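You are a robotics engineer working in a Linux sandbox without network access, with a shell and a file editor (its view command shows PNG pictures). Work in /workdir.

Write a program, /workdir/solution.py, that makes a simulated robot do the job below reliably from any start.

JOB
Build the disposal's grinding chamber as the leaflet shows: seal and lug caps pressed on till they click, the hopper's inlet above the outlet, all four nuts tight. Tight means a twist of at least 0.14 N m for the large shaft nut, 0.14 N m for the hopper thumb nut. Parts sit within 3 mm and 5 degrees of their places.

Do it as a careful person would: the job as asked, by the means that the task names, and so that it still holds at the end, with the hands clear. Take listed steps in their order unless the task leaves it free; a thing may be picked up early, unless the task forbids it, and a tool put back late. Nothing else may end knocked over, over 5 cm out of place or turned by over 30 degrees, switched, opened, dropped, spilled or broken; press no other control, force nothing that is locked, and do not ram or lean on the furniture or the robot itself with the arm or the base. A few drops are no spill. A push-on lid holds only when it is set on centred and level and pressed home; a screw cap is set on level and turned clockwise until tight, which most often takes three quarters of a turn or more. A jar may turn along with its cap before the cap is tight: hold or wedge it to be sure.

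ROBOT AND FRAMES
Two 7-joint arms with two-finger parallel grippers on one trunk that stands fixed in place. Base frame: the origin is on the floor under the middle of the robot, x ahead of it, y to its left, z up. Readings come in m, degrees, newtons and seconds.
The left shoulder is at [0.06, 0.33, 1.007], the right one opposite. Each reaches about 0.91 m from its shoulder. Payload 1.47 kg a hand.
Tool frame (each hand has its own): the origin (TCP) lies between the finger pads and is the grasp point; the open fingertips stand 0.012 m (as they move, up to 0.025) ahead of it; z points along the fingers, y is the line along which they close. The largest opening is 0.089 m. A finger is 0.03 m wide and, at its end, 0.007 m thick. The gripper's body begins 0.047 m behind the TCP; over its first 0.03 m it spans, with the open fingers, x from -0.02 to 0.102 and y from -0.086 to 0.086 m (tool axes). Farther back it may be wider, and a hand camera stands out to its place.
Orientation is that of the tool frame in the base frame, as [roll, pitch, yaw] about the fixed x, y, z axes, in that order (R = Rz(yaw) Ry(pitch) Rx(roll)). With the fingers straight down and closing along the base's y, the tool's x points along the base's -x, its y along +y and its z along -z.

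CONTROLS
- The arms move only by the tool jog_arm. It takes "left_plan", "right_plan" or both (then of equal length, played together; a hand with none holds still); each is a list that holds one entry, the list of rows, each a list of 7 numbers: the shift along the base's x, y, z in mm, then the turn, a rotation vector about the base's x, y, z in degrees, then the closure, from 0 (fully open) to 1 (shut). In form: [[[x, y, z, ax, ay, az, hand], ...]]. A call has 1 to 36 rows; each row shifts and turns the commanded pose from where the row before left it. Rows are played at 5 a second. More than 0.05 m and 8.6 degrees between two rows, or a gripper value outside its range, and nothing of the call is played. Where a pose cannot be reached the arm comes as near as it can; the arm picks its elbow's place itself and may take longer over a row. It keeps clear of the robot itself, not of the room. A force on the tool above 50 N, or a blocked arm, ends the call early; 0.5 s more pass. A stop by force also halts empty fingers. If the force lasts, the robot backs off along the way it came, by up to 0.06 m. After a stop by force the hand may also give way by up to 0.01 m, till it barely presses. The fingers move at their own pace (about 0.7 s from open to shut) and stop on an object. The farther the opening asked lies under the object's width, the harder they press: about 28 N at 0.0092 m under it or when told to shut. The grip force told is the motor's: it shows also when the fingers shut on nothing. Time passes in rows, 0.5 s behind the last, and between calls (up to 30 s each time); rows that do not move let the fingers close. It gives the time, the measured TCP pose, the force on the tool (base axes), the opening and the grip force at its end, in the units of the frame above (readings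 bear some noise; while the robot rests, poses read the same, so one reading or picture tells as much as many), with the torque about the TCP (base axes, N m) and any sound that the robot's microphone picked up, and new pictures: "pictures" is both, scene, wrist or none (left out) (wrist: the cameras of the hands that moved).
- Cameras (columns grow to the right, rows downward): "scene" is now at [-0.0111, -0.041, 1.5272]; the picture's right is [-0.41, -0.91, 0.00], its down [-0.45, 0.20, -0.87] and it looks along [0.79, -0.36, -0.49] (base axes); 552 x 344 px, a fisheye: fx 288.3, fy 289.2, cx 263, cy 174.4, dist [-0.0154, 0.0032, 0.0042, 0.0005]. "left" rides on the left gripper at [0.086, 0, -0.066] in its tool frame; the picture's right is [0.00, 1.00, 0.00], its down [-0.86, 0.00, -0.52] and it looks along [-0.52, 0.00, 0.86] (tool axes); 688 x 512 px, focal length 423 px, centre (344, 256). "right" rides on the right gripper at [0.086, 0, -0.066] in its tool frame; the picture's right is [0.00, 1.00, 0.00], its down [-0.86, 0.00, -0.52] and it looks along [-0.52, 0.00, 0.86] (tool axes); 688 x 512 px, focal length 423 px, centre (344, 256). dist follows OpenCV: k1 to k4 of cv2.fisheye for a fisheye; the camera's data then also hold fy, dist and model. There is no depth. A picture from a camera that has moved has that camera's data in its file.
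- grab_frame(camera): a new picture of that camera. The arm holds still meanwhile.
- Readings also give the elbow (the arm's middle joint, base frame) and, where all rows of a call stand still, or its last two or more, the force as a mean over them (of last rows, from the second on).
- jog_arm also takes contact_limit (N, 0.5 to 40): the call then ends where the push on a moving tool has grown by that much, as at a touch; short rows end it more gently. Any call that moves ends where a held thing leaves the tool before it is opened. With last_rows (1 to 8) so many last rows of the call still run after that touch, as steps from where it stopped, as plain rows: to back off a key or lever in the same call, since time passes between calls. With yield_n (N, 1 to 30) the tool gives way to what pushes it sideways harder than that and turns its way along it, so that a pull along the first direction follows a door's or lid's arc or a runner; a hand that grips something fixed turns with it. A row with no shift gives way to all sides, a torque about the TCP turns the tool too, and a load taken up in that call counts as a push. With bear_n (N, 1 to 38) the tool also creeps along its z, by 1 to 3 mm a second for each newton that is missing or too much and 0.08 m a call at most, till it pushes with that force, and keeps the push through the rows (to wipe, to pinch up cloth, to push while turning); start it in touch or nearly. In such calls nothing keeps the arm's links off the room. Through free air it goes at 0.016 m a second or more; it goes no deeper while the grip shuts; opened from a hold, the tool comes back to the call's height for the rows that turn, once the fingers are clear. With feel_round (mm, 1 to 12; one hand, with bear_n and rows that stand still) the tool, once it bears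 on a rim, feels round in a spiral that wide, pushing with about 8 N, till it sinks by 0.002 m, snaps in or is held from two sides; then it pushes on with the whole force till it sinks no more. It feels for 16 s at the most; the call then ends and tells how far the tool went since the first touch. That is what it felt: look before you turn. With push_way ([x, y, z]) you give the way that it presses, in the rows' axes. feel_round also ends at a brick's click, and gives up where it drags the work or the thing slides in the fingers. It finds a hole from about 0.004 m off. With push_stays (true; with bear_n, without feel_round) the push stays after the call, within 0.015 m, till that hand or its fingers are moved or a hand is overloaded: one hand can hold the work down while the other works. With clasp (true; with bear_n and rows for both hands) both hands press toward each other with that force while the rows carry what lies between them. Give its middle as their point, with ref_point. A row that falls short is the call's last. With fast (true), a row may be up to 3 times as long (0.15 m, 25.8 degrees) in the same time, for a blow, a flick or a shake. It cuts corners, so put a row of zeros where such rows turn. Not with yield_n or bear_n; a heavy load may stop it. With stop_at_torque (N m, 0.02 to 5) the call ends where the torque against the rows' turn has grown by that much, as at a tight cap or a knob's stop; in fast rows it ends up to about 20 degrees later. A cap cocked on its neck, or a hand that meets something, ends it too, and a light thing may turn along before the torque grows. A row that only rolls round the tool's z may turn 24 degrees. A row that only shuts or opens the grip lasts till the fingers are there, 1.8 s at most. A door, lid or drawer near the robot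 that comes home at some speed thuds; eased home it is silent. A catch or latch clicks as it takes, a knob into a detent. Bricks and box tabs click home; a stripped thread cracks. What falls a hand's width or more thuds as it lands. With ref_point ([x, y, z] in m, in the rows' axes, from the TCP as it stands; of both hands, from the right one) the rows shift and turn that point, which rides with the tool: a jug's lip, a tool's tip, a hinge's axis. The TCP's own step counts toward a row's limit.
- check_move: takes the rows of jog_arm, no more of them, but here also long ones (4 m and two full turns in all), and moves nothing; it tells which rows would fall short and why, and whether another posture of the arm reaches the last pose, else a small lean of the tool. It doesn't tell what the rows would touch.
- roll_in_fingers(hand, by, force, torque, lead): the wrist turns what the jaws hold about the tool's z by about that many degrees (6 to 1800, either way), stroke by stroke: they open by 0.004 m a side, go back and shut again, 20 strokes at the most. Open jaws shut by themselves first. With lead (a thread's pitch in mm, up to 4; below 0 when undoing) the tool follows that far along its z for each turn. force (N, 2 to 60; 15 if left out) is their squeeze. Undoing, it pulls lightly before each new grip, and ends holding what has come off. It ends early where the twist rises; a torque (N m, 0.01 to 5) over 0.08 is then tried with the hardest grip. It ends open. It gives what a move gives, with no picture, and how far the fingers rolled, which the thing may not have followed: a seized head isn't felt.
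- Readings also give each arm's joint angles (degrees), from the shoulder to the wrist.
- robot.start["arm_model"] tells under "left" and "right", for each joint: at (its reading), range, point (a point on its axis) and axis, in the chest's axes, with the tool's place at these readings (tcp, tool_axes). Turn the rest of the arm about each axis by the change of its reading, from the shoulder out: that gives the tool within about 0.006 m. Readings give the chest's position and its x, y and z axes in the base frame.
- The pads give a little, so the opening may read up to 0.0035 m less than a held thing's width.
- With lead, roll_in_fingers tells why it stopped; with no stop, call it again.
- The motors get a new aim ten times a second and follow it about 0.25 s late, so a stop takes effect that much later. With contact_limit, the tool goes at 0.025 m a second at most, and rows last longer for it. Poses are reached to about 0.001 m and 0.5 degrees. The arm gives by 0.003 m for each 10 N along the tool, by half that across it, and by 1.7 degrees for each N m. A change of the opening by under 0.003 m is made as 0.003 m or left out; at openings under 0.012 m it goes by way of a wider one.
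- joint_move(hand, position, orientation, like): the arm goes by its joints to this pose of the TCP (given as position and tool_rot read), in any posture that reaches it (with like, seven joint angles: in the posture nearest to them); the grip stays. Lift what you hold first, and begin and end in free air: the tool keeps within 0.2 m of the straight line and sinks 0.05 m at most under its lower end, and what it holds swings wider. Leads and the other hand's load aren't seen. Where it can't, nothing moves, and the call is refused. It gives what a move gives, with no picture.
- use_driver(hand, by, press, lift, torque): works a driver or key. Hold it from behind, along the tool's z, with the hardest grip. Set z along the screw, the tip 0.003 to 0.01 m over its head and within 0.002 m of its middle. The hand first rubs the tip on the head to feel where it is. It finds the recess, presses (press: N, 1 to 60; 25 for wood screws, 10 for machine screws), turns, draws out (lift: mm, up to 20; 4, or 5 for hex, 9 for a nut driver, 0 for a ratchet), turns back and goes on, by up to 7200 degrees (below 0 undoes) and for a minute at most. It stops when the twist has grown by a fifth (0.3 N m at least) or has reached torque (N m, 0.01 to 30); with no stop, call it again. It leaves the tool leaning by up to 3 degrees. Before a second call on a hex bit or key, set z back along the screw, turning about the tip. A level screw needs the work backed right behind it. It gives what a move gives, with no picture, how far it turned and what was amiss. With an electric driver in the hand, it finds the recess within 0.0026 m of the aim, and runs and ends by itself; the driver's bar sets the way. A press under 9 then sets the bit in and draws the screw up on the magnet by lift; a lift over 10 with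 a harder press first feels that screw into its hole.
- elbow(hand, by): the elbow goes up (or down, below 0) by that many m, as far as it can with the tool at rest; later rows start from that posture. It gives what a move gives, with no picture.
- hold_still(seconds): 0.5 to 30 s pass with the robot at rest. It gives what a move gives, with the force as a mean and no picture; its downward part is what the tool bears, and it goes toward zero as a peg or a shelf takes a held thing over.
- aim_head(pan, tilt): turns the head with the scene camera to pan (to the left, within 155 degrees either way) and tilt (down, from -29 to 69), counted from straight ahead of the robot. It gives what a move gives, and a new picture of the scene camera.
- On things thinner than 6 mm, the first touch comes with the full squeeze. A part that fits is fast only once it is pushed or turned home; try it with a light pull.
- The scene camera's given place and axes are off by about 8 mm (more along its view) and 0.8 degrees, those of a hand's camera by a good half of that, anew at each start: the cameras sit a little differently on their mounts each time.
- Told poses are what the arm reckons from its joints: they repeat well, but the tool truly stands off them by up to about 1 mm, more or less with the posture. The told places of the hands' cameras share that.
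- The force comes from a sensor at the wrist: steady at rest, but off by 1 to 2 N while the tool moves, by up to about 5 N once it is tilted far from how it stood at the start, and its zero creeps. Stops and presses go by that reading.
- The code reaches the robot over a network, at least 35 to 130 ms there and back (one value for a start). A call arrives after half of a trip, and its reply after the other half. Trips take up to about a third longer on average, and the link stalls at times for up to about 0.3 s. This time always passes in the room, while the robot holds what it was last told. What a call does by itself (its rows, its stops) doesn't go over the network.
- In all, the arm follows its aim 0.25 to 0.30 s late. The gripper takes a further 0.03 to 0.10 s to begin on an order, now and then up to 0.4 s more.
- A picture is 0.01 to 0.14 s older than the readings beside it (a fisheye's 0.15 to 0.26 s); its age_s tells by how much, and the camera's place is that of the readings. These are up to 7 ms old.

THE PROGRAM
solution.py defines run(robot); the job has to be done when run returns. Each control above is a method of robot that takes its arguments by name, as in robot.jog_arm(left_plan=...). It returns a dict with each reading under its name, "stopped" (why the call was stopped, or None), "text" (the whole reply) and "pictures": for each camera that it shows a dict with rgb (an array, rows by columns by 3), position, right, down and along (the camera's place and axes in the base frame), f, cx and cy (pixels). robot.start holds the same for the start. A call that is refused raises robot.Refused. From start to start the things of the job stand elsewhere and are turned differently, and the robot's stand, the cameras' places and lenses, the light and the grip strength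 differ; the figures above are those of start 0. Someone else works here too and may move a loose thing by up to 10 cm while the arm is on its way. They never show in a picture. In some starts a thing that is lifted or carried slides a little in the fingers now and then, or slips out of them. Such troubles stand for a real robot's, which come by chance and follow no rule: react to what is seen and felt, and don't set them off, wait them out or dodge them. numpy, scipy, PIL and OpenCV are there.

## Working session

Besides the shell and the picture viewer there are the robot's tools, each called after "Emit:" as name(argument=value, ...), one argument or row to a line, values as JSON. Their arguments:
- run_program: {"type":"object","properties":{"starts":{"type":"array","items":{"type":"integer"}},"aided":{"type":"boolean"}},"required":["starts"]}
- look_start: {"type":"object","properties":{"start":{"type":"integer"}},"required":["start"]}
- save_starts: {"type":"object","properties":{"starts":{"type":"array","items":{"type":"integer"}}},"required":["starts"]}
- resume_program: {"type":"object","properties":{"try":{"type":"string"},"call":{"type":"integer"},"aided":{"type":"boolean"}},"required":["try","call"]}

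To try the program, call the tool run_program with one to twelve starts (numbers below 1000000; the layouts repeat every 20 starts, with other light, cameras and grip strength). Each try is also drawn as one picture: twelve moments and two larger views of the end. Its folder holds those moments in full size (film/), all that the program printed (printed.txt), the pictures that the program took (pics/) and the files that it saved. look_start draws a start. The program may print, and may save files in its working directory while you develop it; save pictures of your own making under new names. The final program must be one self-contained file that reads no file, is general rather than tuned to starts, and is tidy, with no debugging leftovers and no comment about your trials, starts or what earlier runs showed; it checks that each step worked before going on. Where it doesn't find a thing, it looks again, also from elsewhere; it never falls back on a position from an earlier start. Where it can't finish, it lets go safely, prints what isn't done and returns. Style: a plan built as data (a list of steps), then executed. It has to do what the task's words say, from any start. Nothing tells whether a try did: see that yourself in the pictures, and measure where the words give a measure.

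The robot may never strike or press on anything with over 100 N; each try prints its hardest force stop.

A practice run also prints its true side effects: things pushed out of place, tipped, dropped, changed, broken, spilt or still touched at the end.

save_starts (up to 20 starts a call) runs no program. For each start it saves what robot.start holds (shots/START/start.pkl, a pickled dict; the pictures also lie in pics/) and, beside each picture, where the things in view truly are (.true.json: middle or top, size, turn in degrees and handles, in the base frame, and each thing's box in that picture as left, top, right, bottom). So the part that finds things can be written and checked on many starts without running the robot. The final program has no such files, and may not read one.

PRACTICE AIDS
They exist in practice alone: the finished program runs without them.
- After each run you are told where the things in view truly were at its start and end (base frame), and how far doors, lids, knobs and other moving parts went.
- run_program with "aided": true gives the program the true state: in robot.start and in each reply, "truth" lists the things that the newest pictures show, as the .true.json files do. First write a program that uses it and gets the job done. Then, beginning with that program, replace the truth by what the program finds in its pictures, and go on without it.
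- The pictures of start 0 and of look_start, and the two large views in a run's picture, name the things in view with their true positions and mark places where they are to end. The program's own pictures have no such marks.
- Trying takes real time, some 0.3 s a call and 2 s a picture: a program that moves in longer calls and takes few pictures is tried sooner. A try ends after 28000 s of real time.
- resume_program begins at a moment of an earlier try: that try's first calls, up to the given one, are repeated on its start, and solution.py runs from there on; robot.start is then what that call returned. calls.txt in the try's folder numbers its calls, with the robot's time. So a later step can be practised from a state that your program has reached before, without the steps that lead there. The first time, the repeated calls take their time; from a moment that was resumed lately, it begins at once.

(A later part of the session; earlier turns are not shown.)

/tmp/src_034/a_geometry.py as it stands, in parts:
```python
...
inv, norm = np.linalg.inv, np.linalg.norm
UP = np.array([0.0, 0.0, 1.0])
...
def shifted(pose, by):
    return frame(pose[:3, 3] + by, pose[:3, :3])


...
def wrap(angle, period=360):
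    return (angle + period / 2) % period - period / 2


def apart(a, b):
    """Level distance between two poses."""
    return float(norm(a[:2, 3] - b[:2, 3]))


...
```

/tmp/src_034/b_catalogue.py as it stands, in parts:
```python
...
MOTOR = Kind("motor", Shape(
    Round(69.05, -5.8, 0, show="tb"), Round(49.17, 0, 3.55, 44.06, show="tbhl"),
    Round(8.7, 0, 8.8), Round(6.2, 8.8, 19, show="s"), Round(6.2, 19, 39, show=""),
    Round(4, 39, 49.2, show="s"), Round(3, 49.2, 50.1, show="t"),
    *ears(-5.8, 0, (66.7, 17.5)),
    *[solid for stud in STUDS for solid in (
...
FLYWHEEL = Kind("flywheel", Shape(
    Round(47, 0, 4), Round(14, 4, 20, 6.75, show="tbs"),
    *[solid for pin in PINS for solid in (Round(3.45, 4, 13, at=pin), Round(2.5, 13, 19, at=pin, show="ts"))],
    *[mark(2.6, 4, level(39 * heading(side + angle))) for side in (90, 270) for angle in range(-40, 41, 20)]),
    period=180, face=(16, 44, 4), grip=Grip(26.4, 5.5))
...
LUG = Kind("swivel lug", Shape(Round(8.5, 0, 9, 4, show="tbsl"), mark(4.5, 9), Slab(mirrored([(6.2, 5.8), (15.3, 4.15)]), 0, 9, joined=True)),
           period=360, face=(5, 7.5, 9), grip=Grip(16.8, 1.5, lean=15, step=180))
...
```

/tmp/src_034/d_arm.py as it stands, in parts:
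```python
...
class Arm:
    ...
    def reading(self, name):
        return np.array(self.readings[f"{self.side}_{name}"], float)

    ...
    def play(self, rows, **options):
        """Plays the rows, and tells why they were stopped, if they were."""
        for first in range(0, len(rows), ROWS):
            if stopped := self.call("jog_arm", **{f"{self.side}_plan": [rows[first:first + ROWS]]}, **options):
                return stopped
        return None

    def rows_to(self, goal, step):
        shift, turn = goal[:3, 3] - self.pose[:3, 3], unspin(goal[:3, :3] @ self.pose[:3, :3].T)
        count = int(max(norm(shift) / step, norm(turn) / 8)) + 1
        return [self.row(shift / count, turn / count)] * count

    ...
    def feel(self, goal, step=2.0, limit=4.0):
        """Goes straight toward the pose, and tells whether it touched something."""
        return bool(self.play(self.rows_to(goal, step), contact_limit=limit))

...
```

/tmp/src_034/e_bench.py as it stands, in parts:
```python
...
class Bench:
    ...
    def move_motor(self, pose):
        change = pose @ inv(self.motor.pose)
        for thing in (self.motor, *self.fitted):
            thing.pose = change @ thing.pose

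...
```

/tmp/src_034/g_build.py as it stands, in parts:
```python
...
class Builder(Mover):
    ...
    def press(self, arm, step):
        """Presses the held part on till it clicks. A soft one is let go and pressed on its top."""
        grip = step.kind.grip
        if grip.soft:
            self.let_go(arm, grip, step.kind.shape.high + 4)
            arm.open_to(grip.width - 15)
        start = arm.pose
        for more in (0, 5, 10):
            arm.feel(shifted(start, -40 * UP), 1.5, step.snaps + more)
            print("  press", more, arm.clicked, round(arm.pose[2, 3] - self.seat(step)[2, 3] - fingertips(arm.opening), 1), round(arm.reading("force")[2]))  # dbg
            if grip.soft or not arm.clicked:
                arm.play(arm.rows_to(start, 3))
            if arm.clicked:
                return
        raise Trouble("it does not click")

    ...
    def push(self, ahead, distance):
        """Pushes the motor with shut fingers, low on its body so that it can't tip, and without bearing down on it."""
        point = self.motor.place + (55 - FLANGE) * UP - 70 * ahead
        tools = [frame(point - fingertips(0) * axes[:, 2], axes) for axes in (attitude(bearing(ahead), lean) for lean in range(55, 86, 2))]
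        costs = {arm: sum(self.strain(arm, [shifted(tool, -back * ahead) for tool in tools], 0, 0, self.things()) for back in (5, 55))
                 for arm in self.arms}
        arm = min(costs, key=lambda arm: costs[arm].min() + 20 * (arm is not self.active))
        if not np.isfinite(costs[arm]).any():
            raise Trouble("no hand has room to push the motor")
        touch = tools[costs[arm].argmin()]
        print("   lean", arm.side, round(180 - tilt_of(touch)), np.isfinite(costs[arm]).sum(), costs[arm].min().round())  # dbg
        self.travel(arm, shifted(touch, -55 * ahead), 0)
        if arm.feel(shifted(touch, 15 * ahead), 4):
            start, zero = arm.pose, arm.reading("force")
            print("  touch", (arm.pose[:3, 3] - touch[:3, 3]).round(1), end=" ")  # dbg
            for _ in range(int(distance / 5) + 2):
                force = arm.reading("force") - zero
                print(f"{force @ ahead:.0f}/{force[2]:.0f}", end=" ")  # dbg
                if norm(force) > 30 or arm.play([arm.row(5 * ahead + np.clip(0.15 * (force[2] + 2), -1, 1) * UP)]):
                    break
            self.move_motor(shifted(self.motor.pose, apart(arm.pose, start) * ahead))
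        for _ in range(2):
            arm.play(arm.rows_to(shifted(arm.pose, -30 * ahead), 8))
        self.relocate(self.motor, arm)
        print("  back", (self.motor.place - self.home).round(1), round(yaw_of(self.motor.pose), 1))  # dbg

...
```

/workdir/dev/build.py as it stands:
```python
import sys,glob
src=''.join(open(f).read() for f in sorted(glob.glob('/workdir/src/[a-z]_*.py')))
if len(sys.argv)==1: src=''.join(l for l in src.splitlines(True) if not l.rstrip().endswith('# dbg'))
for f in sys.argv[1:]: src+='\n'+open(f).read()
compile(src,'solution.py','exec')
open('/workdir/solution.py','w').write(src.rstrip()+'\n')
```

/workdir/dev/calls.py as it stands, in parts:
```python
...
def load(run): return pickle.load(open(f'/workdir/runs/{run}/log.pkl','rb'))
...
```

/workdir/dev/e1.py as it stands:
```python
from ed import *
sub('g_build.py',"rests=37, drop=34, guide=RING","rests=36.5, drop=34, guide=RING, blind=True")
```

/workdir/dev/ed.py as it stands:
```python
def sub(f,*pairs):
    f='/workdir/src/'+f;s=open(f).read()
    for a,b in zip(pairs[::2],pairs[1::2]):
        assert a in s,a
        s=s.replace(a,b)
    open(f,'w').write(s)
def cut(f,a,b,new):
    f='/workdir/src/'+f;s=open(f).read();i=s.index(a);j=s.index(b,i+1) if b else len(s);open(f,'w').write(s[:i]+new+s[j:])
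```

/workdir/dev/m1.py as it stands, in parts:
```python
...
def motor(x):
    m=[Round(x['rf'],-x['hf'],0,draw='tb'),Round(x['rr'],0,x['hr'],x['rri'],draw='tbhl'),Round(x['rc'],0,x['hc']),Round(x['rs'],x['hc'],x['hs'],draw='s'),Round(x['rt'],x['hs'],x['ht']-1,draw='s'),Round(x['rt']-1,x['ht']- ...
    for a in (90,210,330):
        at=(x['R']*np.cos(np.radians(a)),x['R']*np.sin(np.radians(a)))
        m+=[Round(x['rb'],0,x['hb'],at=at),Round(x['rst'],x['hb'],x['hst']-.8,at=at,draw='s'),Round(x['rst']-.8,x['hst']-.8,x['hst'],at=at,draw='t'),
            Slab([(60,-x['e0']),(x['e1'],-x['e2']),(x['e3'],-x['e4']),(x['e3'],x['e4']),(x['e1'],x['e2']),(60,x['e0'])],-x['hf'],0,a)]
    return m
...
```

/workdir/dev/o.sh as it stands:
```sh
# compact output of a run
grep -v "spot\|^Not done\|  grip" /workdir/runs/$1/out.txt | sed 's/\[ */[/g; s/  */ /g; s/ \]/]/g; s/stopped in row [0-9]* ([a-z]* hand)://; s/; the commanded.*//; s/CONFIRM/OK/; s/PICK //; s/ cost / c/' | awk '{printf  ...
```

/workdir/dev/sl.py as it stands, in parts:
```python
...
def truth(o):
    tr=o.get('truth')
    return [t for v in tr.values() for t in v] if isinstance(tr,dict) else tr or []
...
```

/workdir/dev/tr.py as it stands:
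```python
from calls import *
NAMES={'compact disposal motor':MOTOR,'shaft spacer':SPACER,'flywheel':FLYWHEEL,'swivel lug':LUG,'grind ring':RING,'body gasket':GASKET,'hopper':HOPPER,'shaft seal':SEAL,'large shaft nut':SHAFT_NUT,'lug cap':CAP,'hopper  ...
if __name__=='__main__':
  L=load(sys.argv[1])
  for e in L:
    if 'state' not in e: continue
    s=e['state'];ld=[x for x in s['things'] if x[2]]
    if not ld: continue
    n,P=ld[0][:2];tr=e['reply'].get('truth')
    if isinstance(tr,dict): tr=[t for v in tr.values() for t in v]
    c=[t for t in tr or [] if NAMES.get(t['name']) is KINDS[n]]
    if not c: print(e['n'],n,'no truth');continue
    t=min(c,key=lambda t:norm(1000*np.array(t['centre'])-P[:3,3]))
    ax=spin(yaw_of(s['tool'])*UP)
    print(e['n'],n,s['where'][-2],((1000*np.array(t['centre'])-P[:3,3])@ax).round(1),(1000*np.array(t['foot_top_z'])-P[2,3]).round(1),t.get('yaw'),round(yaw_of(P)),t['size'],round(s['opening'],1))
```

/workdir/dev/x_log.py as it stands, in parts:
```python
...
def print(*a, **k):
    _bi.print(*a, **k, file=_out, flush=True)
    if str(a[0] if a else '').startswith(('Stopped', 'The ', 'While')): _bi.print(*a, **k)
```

```bash
cd /workdir/dev; cat > lg.py <<'EOF'
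from sl import *
# truth of lug / flywheel / motor yaws through a run
for run in sys.argv[1:]:
  L=load(run);last=None
  for e in L:
    if e['name']=='step': print('step',e['step'],end='; ');continue
    if 'reply' not in e: continue
    T=truth(e['reply'])
    m=[t for t in T if NAMES.get(t['name']) is MOTOR]
    if not m: continue
    m=m[0]
    row=[(t['name'].split()[-1][:3],round(wrap(t['yaw']-m['yaw'],360 if NAMES[t['name']] is LUG else 180),1)) for t in T if NAMES.get(t['name']) in (LUG,FLYWHEEL) and norm(np.array(t['centre'][:2])-m['centre'][:2])<0.06]
    if row and row!=last: print(e['n'],m['yaw'],row);last=row
EOF
python3 lg.py 035_start69 | cut -c1-200; tail -30 ../runs/035_start69/printed.txt | cut -c1-300; ls ../runs/035_start69
```

```text
step 0; step 1; step 2; step 3; step 4; step 5; step 6; 185 -79.0 [('fly', 0.0)]
step 7; step 8; 263 -79.0 [('fly', 0.0), ('lug', 0.0)]
267 -79.0 [('fly', 0.0), ('lug', 1.0)]
268 -79.0 [('fly', -1.0), ('lug', 1.0)]
269 -79.0 [('fly', -1.0), ('lug', 2.0)]
step 9; 277 -79.0 [('fly', -1.0)]
292 -79.0 [('fly', -1.0), ('lug', -1.0)]
293 -79.0 [('fly', -1.0), ('lug', 0.0)]
297 -79.0 [('fly', 0.0), ('lug', 0.0)]
step 10; 306 -79.0 [('fly', 0.0)]
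324 -79.0 [('fly', 0.0), ('lug', 3.0), ('lug', 0.0)]
326 -79.0 [('fly', 0.0), ('lug', 2.0), ('lug', 0.0)]
327 -79.0 [('fly', -2.0), ('lug', 1.0), ('lug', -2.0)]
328 -79.0 [('fly', -2.0), ('lug', 0.0), ('lug', -2.0)]
step 11; 336 -79.0 [('fly', -2.0)]
354 -79.0 [('fly', -2.0), ('lug', -2.0)]
356 -79.0 [('fly', -1.0), ('lug', -1.0)]
357 -79.0 [('fly', 1.0), ('lug', 0.0)]
step 12; 365 -79.0 [('fly', 1.0), ('lug', 3.0), ('lug', 0.0)]
370 -79.0 [('fly', 0.0), ('lug', 3.0), ('lug', 0.0)]
372 -79.0 [('fly', 0.0), ('lug', -1.0), ('lug', 0.0)]
step 13; 382 -79.0 [('fly', 0.0), ('lug', 0.0)]
386 -79.0 [('fly', 0.0)]
400 -79.0 [('fly', 0.0), ('lug', -1.0), ('lug', 0.0)]
step 14; step 15; step 16; 481 -79.0 [('fly', 0.0), ('lug', -1.0)]
step 17; step 18; step 19; 665 -79.0 [('fly', 0.0), ('lug', -2.0)]
667 -80.0 [('fly', 1.0), ('lug', -1.0)]
668 -80.0 [('fly', 0.0), ('lug', -1.0)]
671 -80.0 [('fly', 0.0), ('lug', -2.0)]
675 -80.0 [('fly', 0.0), ('lug', -3.0)]
678 -80.0 [('fly', 0.0), ('lug', -4.0)]
680 -80.0 [('fly', -1.0), ('lug', -4.0)]
681 -81.0 [('fly', 0.0), ('lug', -4.0)]
682 -80.0 [('fly', -1.0), ('lug', -5.0)]
683 -81.0 [('fly', 0.0), ('lug', -4.0)]
684 -81.0 [('fly', 0.0), ('lug', -5.0)]
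690 -81.0 [('fly', 0.0), ('lug', -5.0), ('lug', -3.0)]
step 20; 
The grinding chamber is built.
calls.txt
film
film.png
log.pkl
out.txt
pics
printed.txt
solution.py
```

```bash
cd /workdir/dev; for s in 60 61 62 63 64 65 66 67 68 70 71; do echo "== $s"; python3 lg.py 035_start$s | awk '/step 13/{p=1} p' | sed -n '1p;$!{h;d}' | cut -c1-120;  python3 lg.py 035_start$s | awk '/step 19/{p=1} p' | (head -1; tail -2) | cut -c1-160; grep -h "RETURN\|touch \[" ../runs/035_start$s/out.txt | cut -c1-250; done
```

```text
== 60
step 12; step 13; 364 -99.0 [('fly', -1.0), ('lug', -1.0)]
step 14; step 15; step 16; step 17; step 18; step 19; 668 -99.0 [('fly', 0.0), ('lug', 1.0), ('lug', 0.0)]
#19@658 RETURN [37.8  3.  -0. ] -99.1
  touch [-0.5  0.7 -0.2] 0/0 -8/3 -15/4 -23/5 -21/3 -17/2 -24/4 -13/-2 -21/0   back [-6.1 -5.6 -0.2] -98.0
== 61
step 12; step 13; 352 -93.0 [('fly', 0.0), ('lug', 0.0)]
step 14; step 15; step 16; step 17; step 18; step 19; step 20; 
== 62
step 12; step 13; step 14; step 15; step 16; 484 -92.0 [('fly', 0.0), ('lug', 1.0)]
step 19; 659 -92.0 [('fly', 0.0), ('lug', 1.0)]
#19@651 RETURN [90.3 30.6 -0. ] -91.9
  touch [-0.5 -1.  -0.3] 0/0 -7/0 -13/2 -20/2 -16/-0 -22/1 -14/-2 -23/2 -13/-2 -20/-0 -14/-2 -21/-0 -14/-0 -21/-0 -16/-0 -22/1 -14/-0 -20/-0 -14/-0 -21/-0 -13/-0   back [-7.8 -4.2 -0.3] -89.9
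== 63
step 12; step 13; 360 -97.0 [('fly', 0.0), ('lug', 1.0)]
step 14; step 15; step 16; step 17; step 18; step 19; 626 -97.0 [('fly', -1.0), ('lug', 0.0), ('lug', 0.0)]
#19@618 RETURN [64.  22.7  0. ] -97.1
  touch [-0.7 -1.1 -0.6] 0/0 -8/0 -21/3 -15/0 -25/2 -17/-1 -14/-2 -25/1 -15/-1 -11/-3 -19/2 -20/1 -16/0 -20/1 -14/-2   back [-1.4 -0.3 -0.7] -98.4
== 64
step 12; step 13; 411 102.0 [('fly', 2.0)]
step 14; step 15; step 16; step 17; step 18; step 19; 724 102.0 [('fly', 2.0), ('lug', 2.0), ('lug', 2.0)]
#19@710 RETURN [39.  16.9  0. ] 102.4
  touch [-0.5  0.7 -0.6] 0/0 -10/1 -20/4 -15/1 -24/2 -15/-0 -12/-2 -15/-0 -18/1 -15/-1   back [-0.5 -0.1 -0.9] 102.2
== 65
step 13; 379 -8.0 [('fly', 1.0), ('lug', 2.0)]
step 17; step 18; step 19; step 20; 
== 66
step 13; 310 -54.0 [('fly', 1.0), ('lug', 2.0)]
step 17; step 18; step 19; step 20; 
== 67
step 13; 374 9.0 [('fly', 0.0), ('lug', -1.0)]
step 17; step 18; step 19; step 20; 
== 68
step 13; step 14; step 15; step 16; step 17; step 18; step 19; step 20; 
step 13; step 14; step 15; step 16; step 17; step 18; step 19; step 20; 
== 70
step 13; 372 -98.0 [('fly', 0.0), ('lug', 0.0)]
step 14; step 15; step 16; step 17; step 18; step 19; 646 -97.0 [('fly', -1.0), ('lug', 1.0), ('lug', -1.0)]
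#19@636 RETURN [69.7 15.9  0. ] -97.6
  touch [-1.2 -0.  -1.4] 0/0 -6/1 -13/3 -20/4 -16/2 -22/2 -14/-2 -22/1 -15/-2 -22/0 -14/-2 -21/-0 -15/-2 -22/0 -14/-2 -21/0   back [-4.1 -4.5  0.4] -95.8
== 71
step 12; step 13; 369 -108.0 [('fly', 0.0), ('lug', 0.0)]
step 17; step 18; step 19; 653 -106.0 [('fly', -1.0), ('lug', 0.0)]
#19@642 RETURN [60.3 19.5 -0. ] -107.8
  touch [-0.5 -0.  -0.1] 0/0 -7/1 -13/2 -20/4 -19/2 -16/-0 -23/1 -14/-2 -21/-0 -19/1 -14/-1 -22/2 -15/0 -22/2   back [-4.1 -3.8  1.8] -105.7
```

```bash
cd /workdir/dev; python3 calls.py 035_start69 655 690 | cut -c1-170; cat res.py; cat x_push.py; cat > mt.py <<'EOF'
from sl import *
L=load(sys.argv[1])
for e in L:
    if 'reply' not in e or e['n']<int(sys.argv[2]): continue
    T=truth(e['reply'])
    m=[t for t in T if NAMES.get(t['name']) is MOTOR]
    if m: print(e['n'],m[0]['centre'],m[0]['yaw'],m[0].get('tilt'),[(t['name'].split()[-1][:3],t['yaw']) for t in T if NAMES.get(t['name']) in (LUG,FLYWHEEL)])
EOF
python3 mt.py 035_start69 660
```

```text
656 1263 jog_a r 6 [  0.    0.  112.1   0.    0.    0. ]  -> [ 593.4 -225.4 1043.6] az-96 w30.4 F [ 0.3  0.  -0.8] M0.01 
657 1266 joint r    -> [ 482.9 -177.  1043.8] az16 w30.4 F [ 0.  -0.3 -1. ] M0.01 
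658 1267 jog_a r 1 [0. 0. 0. 0. 0. 0.]  -> [ 483.  -176.9 1043.9] az15 w0.0 F [ 0.  -0.3 -1. ] M0.01 
659 1270 jog_a r 11 [  -0.1   -0.  -237.6    0.1    0.     0.1]  -> [ 482.8 -176.8  805.7] az16 w0.0 F [ 0.2 -0.1 -0.9] M0.00 
660 1273 jog_a r 18 [67.6 18.6  0.6  0.   0.2  0.1] {'contact_limit': 4.0} -> [ 535.2 -163.8  806.8] az16 w0.0 F [-0.8 -0.4 -0.7] M0.00 stopped in row 16 (right hand): th
661 1274 jog_a r 1 [4.8 1.3 0.3 0.  0.  0. ]  -> [ 535.4 -163.7  806.7] az16 w0.0 F [-10.7  -3.1   1.7] M0.03 
662 1275 jog_a r 1 [4.8 1.3 0.7 0.  0.  0. ]  -> [ 535.6 -163.7  806.8] az16 w0.0 F [-20.7  -5.8   2.6] M0.07 
663 1276 jog_a r 1 [4.8 1.3 0.8 0.  0.  0. ]  -> [ 543.  -161.7  806.6] az16 w0.0 F [-16.   -3.8   0.5] M0.05 
664 1277 jog_a r 1 [4.8 1.3 0.5 0.  0.  0. ]  -> [ 543.1 -161.7  806.7] az16 w0.0 F [-25.3  -5.9   2.3] M0.10 
665 1277 jog_a r 1 [4.8 1.3 0.8 0.  0.  0. ]  -> [ 551.5 -158.9  806.9] az16 w0.0 F [-15.3  -4.1  -1.6] M0.07 
666 1278 jog_a r 1 [4.8 1.3 0.2 0.  0.  0. ]  -> [ 555.6 -157.8  806.8] az16 w0.0 F [-14.2  -3.5  -3.4] M0.07 
667 1279 jog_a r 1 [ 4.8  1.3 -0.1  0.   0.   0. ]  -> [ 560.  -156.4  807.2] az16 w0.0 F [-21.3  -6.    2. ] M0.01 
668 1280 jog_a r 1 [4.8 1.3 0.7 0.  0.  0. ]  -> [ 567.2 -154.6  807.3] az16 w0.0 F [-14.7  -3.6  -1.2] M0.06 
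669 1281 jog_a r 1 [4.8 1.3 0.2 0.  0.  0. ]  -> [ 567.3 -154.5  807.4] az16 w0.0 F [-23.5  -6.3   0.9] M0.10 
670 1281 jog_a r 1 [4.8 1.3 0.5 0.  0.  0. ]  -> [ 575.1 -152.8  807.6] az16 w0.0 F [-16.9  -4.5  -2.3] M0.03 
671 1282 jog_a r 1 [4.8 1.3 0.1 0.  0.  0. ]  -> [ 580.4 -151.2  807.7] az16 w0.0 F [-14.9  -4.1  -1.8] M0.06 
672 1283 jog_a r 1 [4.8 1.3 0.1 0.  0.  0. ]  -> [ 580.5 -151.2  807.7] az16 w0.0 F [-25.1  -6.2   1.4] M0.10 
673 1284 jog_a r 1 [4.8 1.3 0.6 0.  0.  0. ]  -> [ 589.9 -148.5  808.2] az16 w0.0 F [-15.3  -3.6  -2.3] M0.04 
674 1285 jog_a r 1 [4.8 1.3 0.1 0.  0.  0. ]  -> [ 594.9 -147.8  808.3] az16 w0.0 F [-15.4  -3.8  -2. ] M0.06 
675 1285 jog_a r 1 [4.8 1.3 0.1 0.  0.  0. ]  -> [ 600.  -146.2  808.5] az16 w0.0 F [-15.7  -4.6  -1.7] M0.03 
676 1286 jog_a r 1 [4.8 1.3 0.2 0.  0.  0. ]  -> [ 604.4 -144.8  808.3] az16 w0.0 F [-16.1  -4.2  -1.9] M0.03 
677 1287 jog_a r 1 [4.8 1.3 0.1 0.  0.  0. ]  -> [ 607.4 -144.4  808.6] az16 w0.0 F [-20.6  -5.   -0.6] M0.07 
678 1288 jog_a r 1 [4.8 1.3 0.3 0.  0.  0. ]  -> [ 614.7 -141.9  809.1] az16 w0.0 F [-14.4  -3.8  -2.3] M0.04 
679 1289 jog_a r 1 [4.8 1.3 0.1 0.  0.  0. ]  -> [ 619.4 -140.6  808.9] az16 w0.0 F [-12.2  -3.5  -4.2] M0.05 
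680 1289 jog_a r 1 [ 4.8  1.3 -0.2  0.   0.   0. ]  -> [ 622.6 -139.6  809.3] az16 w0.0 F [-14.2  -2.6  -3.2] M0.10 
681 1290 jog_a r 1 [ 4.8  1.3 -0.1  0.   0.   0. ]  -> [ 628.8 -138.4  809.4] az16 w0.0 F [-16.4  -4.6   0. ] M0.06 
682 1291 jog_a r 1 [4.8 1.3 0.4 0.  0.  0. ]  -> [ 633.  -137.1  809.4] az16 w0.0 F [-15.1  -4.1  -0.8] M0.04 
683 1292 jog_a r 1 [4.8 1.3 0.3 0.  0.  0. ]  -> [ 638.3 -135.5  809.6] az16 w0.0 F [-16.3  -4.1  -1.2] M0.07 
684 1293 jog_a r 1 [4.8 1.3 0.2 0.  0.  0. ]  -> [ 639.8 -135.1  809.8] az16 w0.0 F [-22.2  -5.9   1. ] M0.09 
685 1294 jog_a r 4 [-28.9  -8.    0.    0.    0.    0. ]  -> [ 621.7 -139.4  813.1] az16 w0.0 F [ 0.  -0.3 -1. ] M0.01 
686 1296 jog_a r 4 [-28.9  -8.    0.    0.    0.    0. ]  -> [ 592.9 -147.8  812.8] az16 w0.0 F [-0.2 -0.5 -0.9] M0.04 
687 1298 jog_a r 11 [  0.    0.  230.6   0.    0.    0. ]  -> [ 592.5 -148.  1043.9] az15 w0.0 F [-0.1  0.1 -1.1] M-0.05 
688 1301 joint r    -> [ 683.4 -123.6 1095.2] az18 w0.0 F [ 0.1 -0.2 -0.7] M0.02 
"""res.py RUN STEP: builds solution.py to resume at that step; prints the call"""
import sys,pickle,os,numpy as np
run,k=sys.argv[1],int(sys.argv[2]);L=pickle.load(open(f'/workdir/runs/{run}/log.pkl','rb'))
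if len(sys.argv)>3:
    e=[e for e in L if e['n']==int(sys.argv[3]) and 'state' in e][0];s=dict(e['state']);s['mounts']=[(np.eye(4),False),(s['mount'],True)];s['home']=s['things'][0][1][:3,3]
else: e=[e for e in L if e['name']=='step' and e['step']==k][0];s=e['saved']
d=dict(step=k,things=[(n,p.tolist(),l,f) for n,p,l,f in s['things']],mounts=[(m.tolist(),c) for m,c in s['mounts']],home=None if s['home'] is None else s['home'].tolist())
os.system('python3 /workdir/dev/build.py /workdir/dev/x_log.py')
open('/workdir/solution.py','a').write(f'_RESUME = {d!r}\n');print('call',e['n'],'(+ the earlier offset, if that try was resumed itself)')
PLAN[:] = PLAN[:4] + PLAN[-2:]
660 [0.625, -0.137, 0.825] -79.0 0 [('fly', -79.0), ('lug', -80.0)]
661 [0.625, -0.137, 0.825] -79.0 0 [('fly', -79.0), ('lug', -80.0)]
662 [0.625, -0.137, 0.825] -79.0 0 [('fly', -79.0), ('lug', -80.0)]
663 [0.633, -0.134, 0.825] -79.0 0 [('fly', -79.0), ('lug', -80.0)]
664 [0.633, -0.134, 0.825] -79.0 0 [('fly', -79.0), ('lug', -80.0)]
665 [0.641, -0.132, 0.825] -79.0 0 [('fly', -79.0), ('lug', -81.0)]
666 [0.645, -0.131, 0.825] -79.0 0 [('fly', -79.0), ('lug', -81.0)]
667 [0.65, -0.13, 0.825] -80.0 0 [('fly', -79.0), ('lug', -81.0)]
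668 [0.657, -0.128, 0.825] -80.0 0 [('fly', -80.0), ('lug', -81.0)]
669 [0.657, -0.128, 0.825] -80.0 0 [('fly', -80.0), ('lug', -81.0)]
670 [0.665, -0.126, 0.825] -80.0 0 [('fly', -80.0), ('lug', -81.0)]
671 [0.67, -0.124, 0.825] -80.0 0 [('fly', -80.0), ('lug', -82.0)]
672 [0.67, -0.124, 0.825] -80.0 0 [('fly', -80.0), ('lug', -82.0)]
673 [0.68, -0.122, 0.825] -80.0 0 [('fly', -80.0), ('lug', -82.0)]
674 [0.685, -0.121, 0.825] -80.0 0 [('fly', -80.0), ('lug', -82.0)]
675 [0.69, -0.119, 0.825] -80.0 0 [('fly', -80.0), ('lug', -83.0)]
676 [0.694, -0.118, 0.825] -80.0 0 [('fly', -80.0), ('lug', -83.0)]
677 [0.697, -0.117, 0.825] -80.0 0 [('fly', -80.0), ('lug', -83.0)]
678 [0.705, -0.115, 0.825] -80.0 0 [('fly', -80.0), ('lug', -84.0)]
679 [0.709, -0.114, 0.825] -80.0 0 [('fly', -80.0), ('lug', -84.0)]
680 [0.712, -0.113, 0.825] -80.0 0 [('fly', -81.0), ('lug', -84.0)]
681 [0.718, -0.111, 0.825] -81.0 0 [('fly', -81.0), ('lug', -85.0)]
682 [0.723, -0.11, 0.825] -80.0 0 [('fly', -81.0), ('lug', -85.0)]
683 [0.728, -0.109, 0.825] -81.0 0 [('fly', -81.0), ('lug', -85.0)]
684 [0.729, -0.108, 0.825] -81.0 0 [('fly', -81.0), ('lug', -86.0)]
685 [0.729, -0.108, 0.825] -81.0 0 [('fly', -81.0), ('lug', -86.0)]
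686 [0.729, -0.108, 0.825] -81.0 0 [('fly', -81.0), ('lug', -86.0)]
687 [0.729, -0.108, 0.825] -81.0 0 [('fly', -81.0), ('lug', -86.0)]
688 [0.729, -0.108, 0.825] -81.0 0 [('fly', -81.0), ('lug', -86.0)]
689 [0.729, -0.108, 0.825] -81.0 0 [('fly', -81.0), ('lug', -86.0)]
690 [0.729, -0.108, 0.825] -81.0 0 [('fly', -81.0), ('lug', -86.0), ('lug', -84.0)]
691 [0.729, -0.108, 0.825] -81.0 0 [('fly', -81.0), ('lug', -86.0), ('lug', -84.0)]
692 [0.729, -0.108, 0.825] -81.0 0 [('fly', -81.0), ('lug', -86.0), ('lug', -84.0)]
```

```bash
cd /workdir/dev; cat ed.py; python3 - <<'EOF'
from ed import *
cut('g_build.py','''            start, zero = arm.pose, arm.reading("force")''','''            self.move_motor(shifted(self.motor.pose, apart(arm.pose, start) * ahead))''','''            start = arm.pose
            arm.feel(shifted(start, (distance + 10) * ahead + 4 * UP), 5, 35)
''')
EOF
grep -n "def push" -A26 ../src/g_build.py; python3 res.py 035_start69 19
```

```text
def sub(f,*pairs):
    f='/workdir/src/'+f;s=open(f).read()
    for a,b in zip(pairs[::2],pairs[1::2]):
        assert a in s,a
        s=s.replace(a,b)
    open(f,'w').write(s)
def cut(f,a,b,new):
    f='/workdir/src/'+f;s=open(f).read();i=s.index(a);j=s.index(b,i+1) if b else len(s);open(f,'w').write(s[:i]+new+s[j:])
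420:    def push(self, ahead, distance):
421-        """Pushes the motor with shut fingers, low on its body so that it can't tip, and without bearing down on it."""
422-        point = self.motor.place + (55 - FLANGE) * UP - 70 * ahead
423-        tools = [frame(point - fingertips(0) * axes[:, 2], axes) for axes in (attitude(bearing(ahead), lean) for lean in range(55, 86, 2))]
424-        costs = {arm: sum(self.strain(arm, [shifted(tool, -back * ahead) for tool in tools], 0, 0, self.things()) for back in (5, 55))
425-                 for arm in self.arms}
426-        arm = min(costs, key=lambda arm: costs[arm].min() + 20 * (arm is not self.active))
427-        if not np.isfinite(costs[arm]).any():
428-            raise Trouble("no hand has room to push the motor")
429-        touch = tools[costs[arm].argmin()]
430-        print("   lean", arm.side, round(180 - tilt_of(touch)), np.isfinite(costs[arm]).sum(), costs[arm].min().round())  # dbg
431-        self.travel(arm, shifted(touch, -55 * ahead), 0)
432-        if arm.feel(shifted(touch, 15 * ahead), 4):
433-            start = arm.pose
434-            arm.feel(shifted(start, (distance + 10) * ahead + 4 * UP), 5, 35)
435-            self.move_motor(shifted(self.motor.pose, apart(arm.pose, start) * ahead))
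436-        for _ in range(2):
437-            arm.play(arm.rows_to(shifted(arm.pose, -30 * ahead), 8))
438-        self.relocate(self.motor, arm)
439-        print("  back", (self.motor.place - self.home).round(1), round(yaw_of(self.motor.pose), 1))  # dbg
440-
441-    def clear_hands(self):
442-        for arm in self.arms:
443-            self.rest(arm)
444-
445-
446-# ---------------------------------------------------------------- the plan
call 655 (+ the earlier offset, if that try was resumed itself)
```

Emit:
resume_program(
  try="035_start69",
  call=655,
  aided=true,
)

```text
start 69: the program ran to its end; ended at 1319 s after 15 calls; force stops 0; side effects: none; picture: runs/036_start69/film.png
truly, at the start (base frame, m): compact disposal motor middle [0.733, -0.108, 0.825], turned -85.0 degrees; shaft spacer middle [0.601, -0.413, 0.749], turned -83.0 degrees; flywheel middle [0.828, -0.479, 0.754], turned -83.0 degrees; swivel lug middle [0.653, -0.354, 0.748], turned -83.0 degrees; swivel lug middle [0.659, -0.41, 0.748], turned -83.0 degrees; grind ring middle [0.811, -0.359, 0.762], turned -83.0 degrees; body gasket middle [0.645, 0.191, 0.756], turned -89.0 degrees; hopper middle [0.799, 0.142, 0.796], turned -89.0 degrees; shaft seal middle [0.595, -0.357, 0.748], turned -83.0 degrees; large shaft nut middle [0.608, -0.468, 0.75], turned -83.0 degrees; lug cap middle [0.665, -0.462, 0.749], turned -83.0 degrees; lug cap middle [0.672, -0.518, 0.749], turned -83.0 degrees; hopper thumb nut middle [0.614, -0.524, 0.75], turned -83.0 degrees; hopper thumb nut middle [0.717, -0.4, 0.75], turned -83.0 degrees; hopper thumb nut middle [0.723, -0.455, 0.75], turned -83.0 degrees; flywheel tray middle [0.722, -0.427, 0.745], turned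 -83.0 degrees
truly, at the end (base frame, m): compact disposal motor middle [0.736, -0.109, 0.825], turned -81.0 degrees; flywheel middle [0.734, -0.109, 0.89], turned -81.0 degrees; swivel lug middle [0.729, -0.082, 0.889], turned -84.0 degrees; grind ring middle [0.734, -0.11, 0.879], turned -60.0 degrees; body gasket middle [0.734, -0.11, 0.865], turned -167.0 degrees; hopper middle [0.744, -0.109, 0.922], turned -81.0 degrees; shaft seal middle [0.735, -0.109, 0.866], turned -72.0 degrees; hopper thumb nut middle [0.826, -0.095, 0.88], turned -23.0 degrees
The grinding chamber is built.
```

```bash
cd /workdir/dev; python3 calls.py 036_start69 0 20 | cut -c1-220; python3 - <<'EOF'
from sl import *
for run,n in (('036_start69',0),('035_start69',683)):
  L=load(run)
  for e in L:
    if 'reply' not in e or e['n']<n: continue
    T=truth(e['reply'])
    print(run,e['n'],[(t['name'].split()[-1][:3],t['centre'][:2],t['yaw']) for t in T if NAMES.get(t['name']) in (LUG,MOTOR)])
EOF
```

```text
1 1262 joint l    -> [ 300.2  410.  1070.1] az-0 w86.8 F [ 0.8  0.8 -0.9] M0.01 
2 1263 jog_a r 6 [  0.    0.  112.1   0.    0.    0. ]  -> [ 593.4 -225.1 1044. ] az-96 w30.4 F [ 0.2  0.  -1. ] M0.01 
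3 1266 joint r    -> [ 482.6 -177.  1043.6] az16 w30.4 F [-0.1 -0.3 -0.9] M0.00 
4 1267 jog_a r 1 [0. 0. 0. 0. 0. 0.]  -> [ 483.1 -176.9 1043.8] az16 w0.0 F [-0.2 -0.2 -0.8] M-0.01 
5 1270 jog_a r 11 [  -0.2   -0.  -237.5    0.     0.1   -0.2]  -> [ 483.5 -177.2  806. ] az15 w0.0 F [-0.2 -0.3 -1.5] M0.01 
6 1274 jog_a r 18 [66.9 19.   0.3 -0.  -0.  -0. ] {'contact_limit': 4.0} -> [ 534.2 -161.4  806. ] az15 w0.0 F [-0.9 -0.2 -0.6] M-0.02 stopped in row 16 (right hand): the force on the tool changed by as much as was asked
7 1280 jog_a r 25 [118.6  32.8   4.    0.    0.    0. ] {'contact_limit': 35} -> [ 645.1 -131.1  807.1] az16 w0.0 F [-15.1  -3.7  -1.8] M0.07 
8 1281 jog_a r 4 [-28.9  -8.    0.    0.    0.    0. ]  -> [ 623.4 -137.4  811.5] az15 w0.0 F [-0.1  0.2 -0.7] M-0.05 
9 1282 jog_a r 4 [-28.9  -8.    0.    0.    0.    0. ]  -> [ 594.4 -145.   811.9] az15 w0.0 F [ 0.1  0.  -1.2] M-0.02 
10 1285 jog_a r 11 [  0.    0.  231.6   0.    0.    0. ]  -> [ 594.3 -146.  1043.2] az15 w0.0 F [-0.4 -0.4 -0.8] M0.00 
11 1288 joint r    -> [ 690.  -122.4 1094.9] az18 w0.0 F [-0.3 -0.1 -0.6] M0.01 
14 1317 joint l    -> [ 300.1  409.9 1069.1] az-0 w86.8 F [ 0.7  0.4 -1.2] M0.01 
15 1319 joint r    -> [ 299.7 -340.2 1068.8] az-0 w0.0 F [ 0.2 -0.4 -0.6] M0.00 
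036_start69 0 [('mot', [0.625, -0.137], -79.0), ('lug', [0.618, -0.11], -80.0)]
036_start69 1 [('mot', [0.625, -0.137], -79.0), ('lug', [0.618, -0.11], -80.0)]
036_start69 2 [('mot', [0.625, -0.137], -79.0), ('lug', [0.618, -0.11], -80.0)]
036_start69 3 [('mot', [0.625, -0.137], -79.0), ('lug', [0.618, -0.11], -80.0)]
036_start69 4 [('mot', [0.625, -0.137], -79.0), ('lug', [0.618, -0.11], -80.0)]
036_start69 5 [('mot', [0.625, -0.137], -79.0), ('lug', [0.618, -0.11], -80.0)]
036_start69 6 [('mot', [0.625, -0.137], -79.0), ('lug', [0.618, -0.11], -80.0)]
036_start69 7 [('mot', [0.736, -0.109], -81.0), ('lug', [0.729, -0.082], -84.0)]
036_start69 8 [('mot', [0.736, -0.109], -81.0), ('lug', [0.729, -0.082], -84.0)]
036_start69 9 [('mot', [0.736, -0.109], -81.0), ('lug', [0.729, -0.082], -84.0)]
036_start69 10 [('mot', [0.736, -0.109], -81.0), ('lug', [0.729, -0.082], -84.0)]
036_start69 11 [('mot', [0.736, -0.109], -81.0), ('lug', [0.729, -0.082], -84.0)]
036_start69 12 [('mot', [0.736, -0.109], -81.0), ('lug', [0.729, -0.082], -84.0)]
036_start69 13 [('mot', [0.736, -0.109], -81.0), ('lug', [0.729, -0.082], -84.0), ('lug', [0.739, -0.143], -83.0)]
036_start69 14 [('mot', [0.736, -0.109], -81.0), ('lug', [0.729, -0.082], -84.0), ('lug', [0.739, -0.143], -83.0)]
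036_start69 15 [('mot', [0.736, -0.109], -81.0), ('lug', [0.729, -0.082], -84.0), ('lug', [0.739, -0.143], -83.0)]
035_start69 683 [('mot', [0.728, -0.109], -81.0), ('lug', [0.72, -0.082], -85.0)]
035_start69 684 [('mot', [0.729, -0.108], -81.0), ('lug', [0.722, -0.082], -86.0)]
035_start69 685 [('mot', [0.729, -0.108], -81.0), ('lug', [0.722, -0.082], -86.0)]
035_start69 686 [('mot', [0.729, -0.108], -81.0), ('lug', [0.722, -0.082], -86.0)]
035_start69 687 [('mot', [0.729, -0.108], -81.0), ('lug', [0.722, -0.082], -86.0)]
035_start69 688 [('mot', [0.729, -0.108], -81.0), ('lug', [0.722, -0.082], -86.0)]
035_start69 689 [('mot', [0.729, -0.108], -81.0), ('lug', [0.722, -0.082], -86.0)]
035_start69 690 [('mot', [0.729, -0.108], -81.0), ('lug', [0.722, -0.082], -86.0), ('lug', [0.732, -0.143], -84.0)]
035_start69 691 [('mot', [0.729, -0.108], -81.0), ('lug', [0.722, -0.082], -86.0), ('lug', [0.732, -0.143], -84.0)]
035_start69 692 [('mot', [0.729, -0.108], -81.0), ('lug', [0.722, -0.082], -86.0), ('lug', [0.732, -0.143], -84.0)]
```

```bash
cd /workdir/dev; python3 - <<'EOF'
from ed import *
sub('g_build.py','ahead + 4 * UP), 5, 35)','ahead + 4 * UP), 3.5, 35)')
EOF
python3 res.py 035_start69 19; sed -i 's/arm.feel(shifted(start, (distance + 10) \* ahead + 4 \* UP), 3.5, 35)/arm.play(arm.rows_to(shifted(start, (distance + 10) * ahead + 4 * UP), 10))/' ../solution.py; grep -n "distance + 10" ../solution.py
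```

```text
call 655 (+ the earlier offset, if that try was resumed itself)
1556:            arm.play(arm.rows_to(shifted(start, (distance + 10) * ahead + 4 * UP), 10))
```

Emit:
resume_program(
  try="035_start69",
  call=655,
  aided=true,
)

```text
start 69: the program ran to its end; ended at 1320 s after 15 calls; force stops 0; side effects: none; picture: runs/037_start69/film.png
truly, at the start (base frame, m): compact disposal motor middle [0.733, -0.108, 0.825], turned -85.0 degrees; shaft spacer middle [0.601, -0.413, 0.749], turned -83.0 degrees; flywheel middle [0.828, -0.479, 0.754], turned -83.0 degrees; swivel lug middle [0.653, -0.354, 0.748], turned -83.0 degrees; swivel lug middle [0.659, -0.41, 0.748], turned -83.0 degrees; grind ring middle [0.811, -0.359, 0.762], turned -83.0 degrees; body gasket middle [0.645, 0.191, 0.756], turned -89.0 degrees; hopper middle [0.799, 0.142, 0.796], turned -89.0 degrees; shaft seal middle [0.595, -0.357, 0.748], turned -83.0 degrees; large shaft nut middle [0.608, -0.468, 0.75], turned -83.0 degrees; lug cap middle [0.665, -0.462, 0.749], turned -83.0 degrees; lug cap middle [0.672, -0.518, 0.749], turned -83.0 degrees; hopper thumb nut middle [0.614, -0.524, 0.75], turned -83.0 degrees; hopper thumb nut middle [0.717, -0.4, 0.75], turned -83.0 degrees; hopper thumb nut middle [0.723, -0.455, 0.75], turned -83.0 degrees; flywheel tray middle [0.722, -0.427, 0.745], turned -83.0 degrees
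truly, at the end (base frame, m): compact disposal motor middle [0.736, -0.108, 0.825], turned -81.0 degrees; hopper middle [0.744, -0.108, 0.922], turned -81.0 degrees
The grinding chamber is built.
```

```bash
cd /workdir/dev; cat > lp.py <<'EOF'
from sl import *
for run in sys.argv[1:]:
  L=load(run);last=None
  for e in L:
    if 'reply' not in e: continue
    T=truth(e['reply'])
    r=[(t['name'].split()[-1][:3],t['yaw']) for t in T if NAMES.get(t['name']) in (LUG,MOTOR,FLYWHEEL)]
    if r!=last: print(run,e['n'],r)
    last=r
EOF
python3 lp.py 037_start69; python3 calls.py 037_start69 6 8 | cut -c1-200
```

```text
037_start69 0 [('mot', -79.0)]
037_start69 7 [('mot', -81.0)]
037_start69 13 [('mot', -81.0), ('fly', -81.0), ('lug', -83.0), ('lug', -81.0)]
6 1274 jog_a r 18 [66.9 18.7 -0.2  0.1  0.1 -0.3] {'contact_limit': 4.0} -> [ 534.9 -163.2  806. ] az16 w0.0 F [-0.9 -0.3 -0.5] M-0.05 stopped in row 16 (right hand): the force on the tool changed by 
7 1277 jog_a r 13 [118.6  32.8   4.    0.    0.    0. ]  -> [ 645.5 -132.1  805.9] az15 w0.0 F [-14.6  -3.7  -3.1] M0.05 
8 1279 jog_a r 4 [-28.9  -8.    0.    0.    0.    0. ]  -> [ 624.4 -138.6  809.9] az15 w0.0 F [-0.1 -0.1 -0.9] M-0.01 
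```

```bash
cd /workdir/dev; python3 - <<'EOF'
from ed import *
sub('g_build.py','arm.feel(shifted(start, (distance + 10) * ahead + 4 * UP), 3.5, 35)','arm.play(arm.rows_to(shifted(start, (distance + 10) * ahead + 4 * UP), 10))',
'''"""Pushes the motor with shut fingers, low on its body so that it can't tip, and without bearing down on it."""''',
'''"""Pushes the motor with shut fingers: low on its body so that it can't tip, and in one go, as jerks would swing the lugs."""''')
EOF
sh o.sh 035_start60 | tail -12; for s in 60 61 62 63 64 65 66 67 68 69 70 71; do echo -n "$s: "; grep -o "{[^}]*}" ../runs/035_start$s/out.txt | tr '\n' ' '; echo; done; python3 sl.py 035
```

```text
#16@491 track motor [-1.1 1.6 -0.7] -0.0 0.68
thumb nut right c3.5 lean 0 az -30 827.7; firm [0. 0. 0.] 0.0 0.88; firm [-0.4 -0. 0.] 0.0 0.86; firm [-0.8 -0.4 -0.] 0.1 0.76; down [-0.2 -0.7 5.7] 0
..........[0.1 M-0.14 F1]{9 7 2 12 17 18 25 } stroke 68; track motor [0.3 -0.5 0.1] 0.1 0.58; OK [0.6 -0.1 1.1] -0.0 0.82
#17@548 track motor [0.1 -0.2 -0.3] -0.1 0.76
thumb nut right c5.3 lean 0 az -30 992.5; firm [0. 0. 0.] 0.0 0.84; firm [-0.5 0.2 0.] 0.1 0.84; firm [0.6 -0.6 0.] 0.1 0.74; down [-0.2 -0. 6.1] 0
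..............[0.5 M-0.17 F1]{27 } stroke 72; track motor [-0.1 -0. 0.1] 0.0 0.67; OK [-0.3 0.4 0.7] 0.0 0.77
#18@602 track motor [0.2 0.3 0.2] 0.2 0.8
thumb nut right c9.6 lean 0 az -45 1168.2; firm [0. 0. 0.] 0.0 0.81; firm [0.5 -0.1 -0.] 0.1 0.8; firm [0.2 0.3 0.] 1.3 0.87; down [-0.4 -0.2 6.] 0
..........[0.4 M-0.10 F1]{5 5 10 13 19 19 22 } stroke 68; track motor [-0. -0.2 0.1] 0.0 0.67; OK [-0.4 -0.7 1.] 0.0 0.92
#19@658 RETURN [37.8 3. -0.] -99.1; lean left 59 16 8.0; touch [-0.5 0.7 -0.2] 0/0 -8/3 -15/4 -23/5 -21/3 -17/2 -24/4 -13/-2 -21/0 back [-6.1 -5.6 -0.2] -98.0
#20@679 The grinding chamber is built.

60: {14 19 20 } {9 7 2 12 17 18 25 } {27 } {5 5 10 13 19 19 22 } 
61: {25 } {4 4 6 18 17 25 } {1 1 4 6 6 8 12 11 12 20 } {0 5 6 9 10 13 9 3 1 13 13 16 17 21 } 
62: {14 18 18 12 10 5 1 17 21 } {4 15 18 20 22 } {8 14 17 17 21 } {14 14 18 15 16 9 8 4 1 13 17 21 } 
63: {26 } {11 10 14 17 20 22 } {11 12 17 16 20 } {15 19 23 } 
64: {24 } {8 6 0 10 13 10 18 21 } {20 15 17 15 9 7 3 7 14 31 } {4 8 19 19 23 } 
65: {11 15 19 21 } {12 14 14 17 14 11 8 6 -1 10 20 } {9 10 15 12 13 6 6 5 0 } {18 21 } {0 9 11 11 13 16 22 } 
66: {21 } {0 8 12 15 21 } {9 15 18 25 } {11 8 11 19 18 19 29 } 
67: {4 10 12 16 18 22 } {5 6 5 7 16 12 10 4 4 6 14 13 21 } {5 7 8 13 13 18 12 7 6 6 8 12 18 22 } {1 -3 -1 4 1 6 5 5 12 10 17 15 17 17 27 } 
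68: {21 } {11 26 } {9 5 0 11 12 17 22 } {24 } 
69: {2 5 9 9 14 18 21 } {10 15 20 } {5 7 5 4 5 8 9 11 18 20 19 25 } {11 12 9 15 17 20 24 } 
70: {23 } {4 2 14 9 20 } {7 4 5 13 15 19 23 } {15 13 25 } 
71: {13 7 1 11 17 18 23 } {7 8 11 13 15 20 } {1 7 11 13 14 18 20 } {0 3 7 6 7 15 14 10 7 1 8 12 19 21 } 
035_start60 15 LEFT gasket@413+5s
035_start61 14 seal@107put[-1, 0, -2]t1
035_start62 14
035_start63 14
035_start64 16 LEFT seal@115+1s lug@308put[-1, 1, 0]t2 lug@337put[2, -2, 0]t0
035_start65 14
035_start66 14
035_start67 14
035_start68 16 seal@107put[-2, 0, -2]t1 spacer@173put[-1, -1, -1]t0 flywheel@202put[-1, -2, 0]t0 nut@263put[-1, 1, -2]t0 nut@588put[-1, -1, -1]t1 nut@706put[-1, -1, -1]t0
035_start69 14 cap@354put[-1, 2, 0]t0 nut@560put[0, 2, -1]t1
035_start70 14
035_start71 14
```

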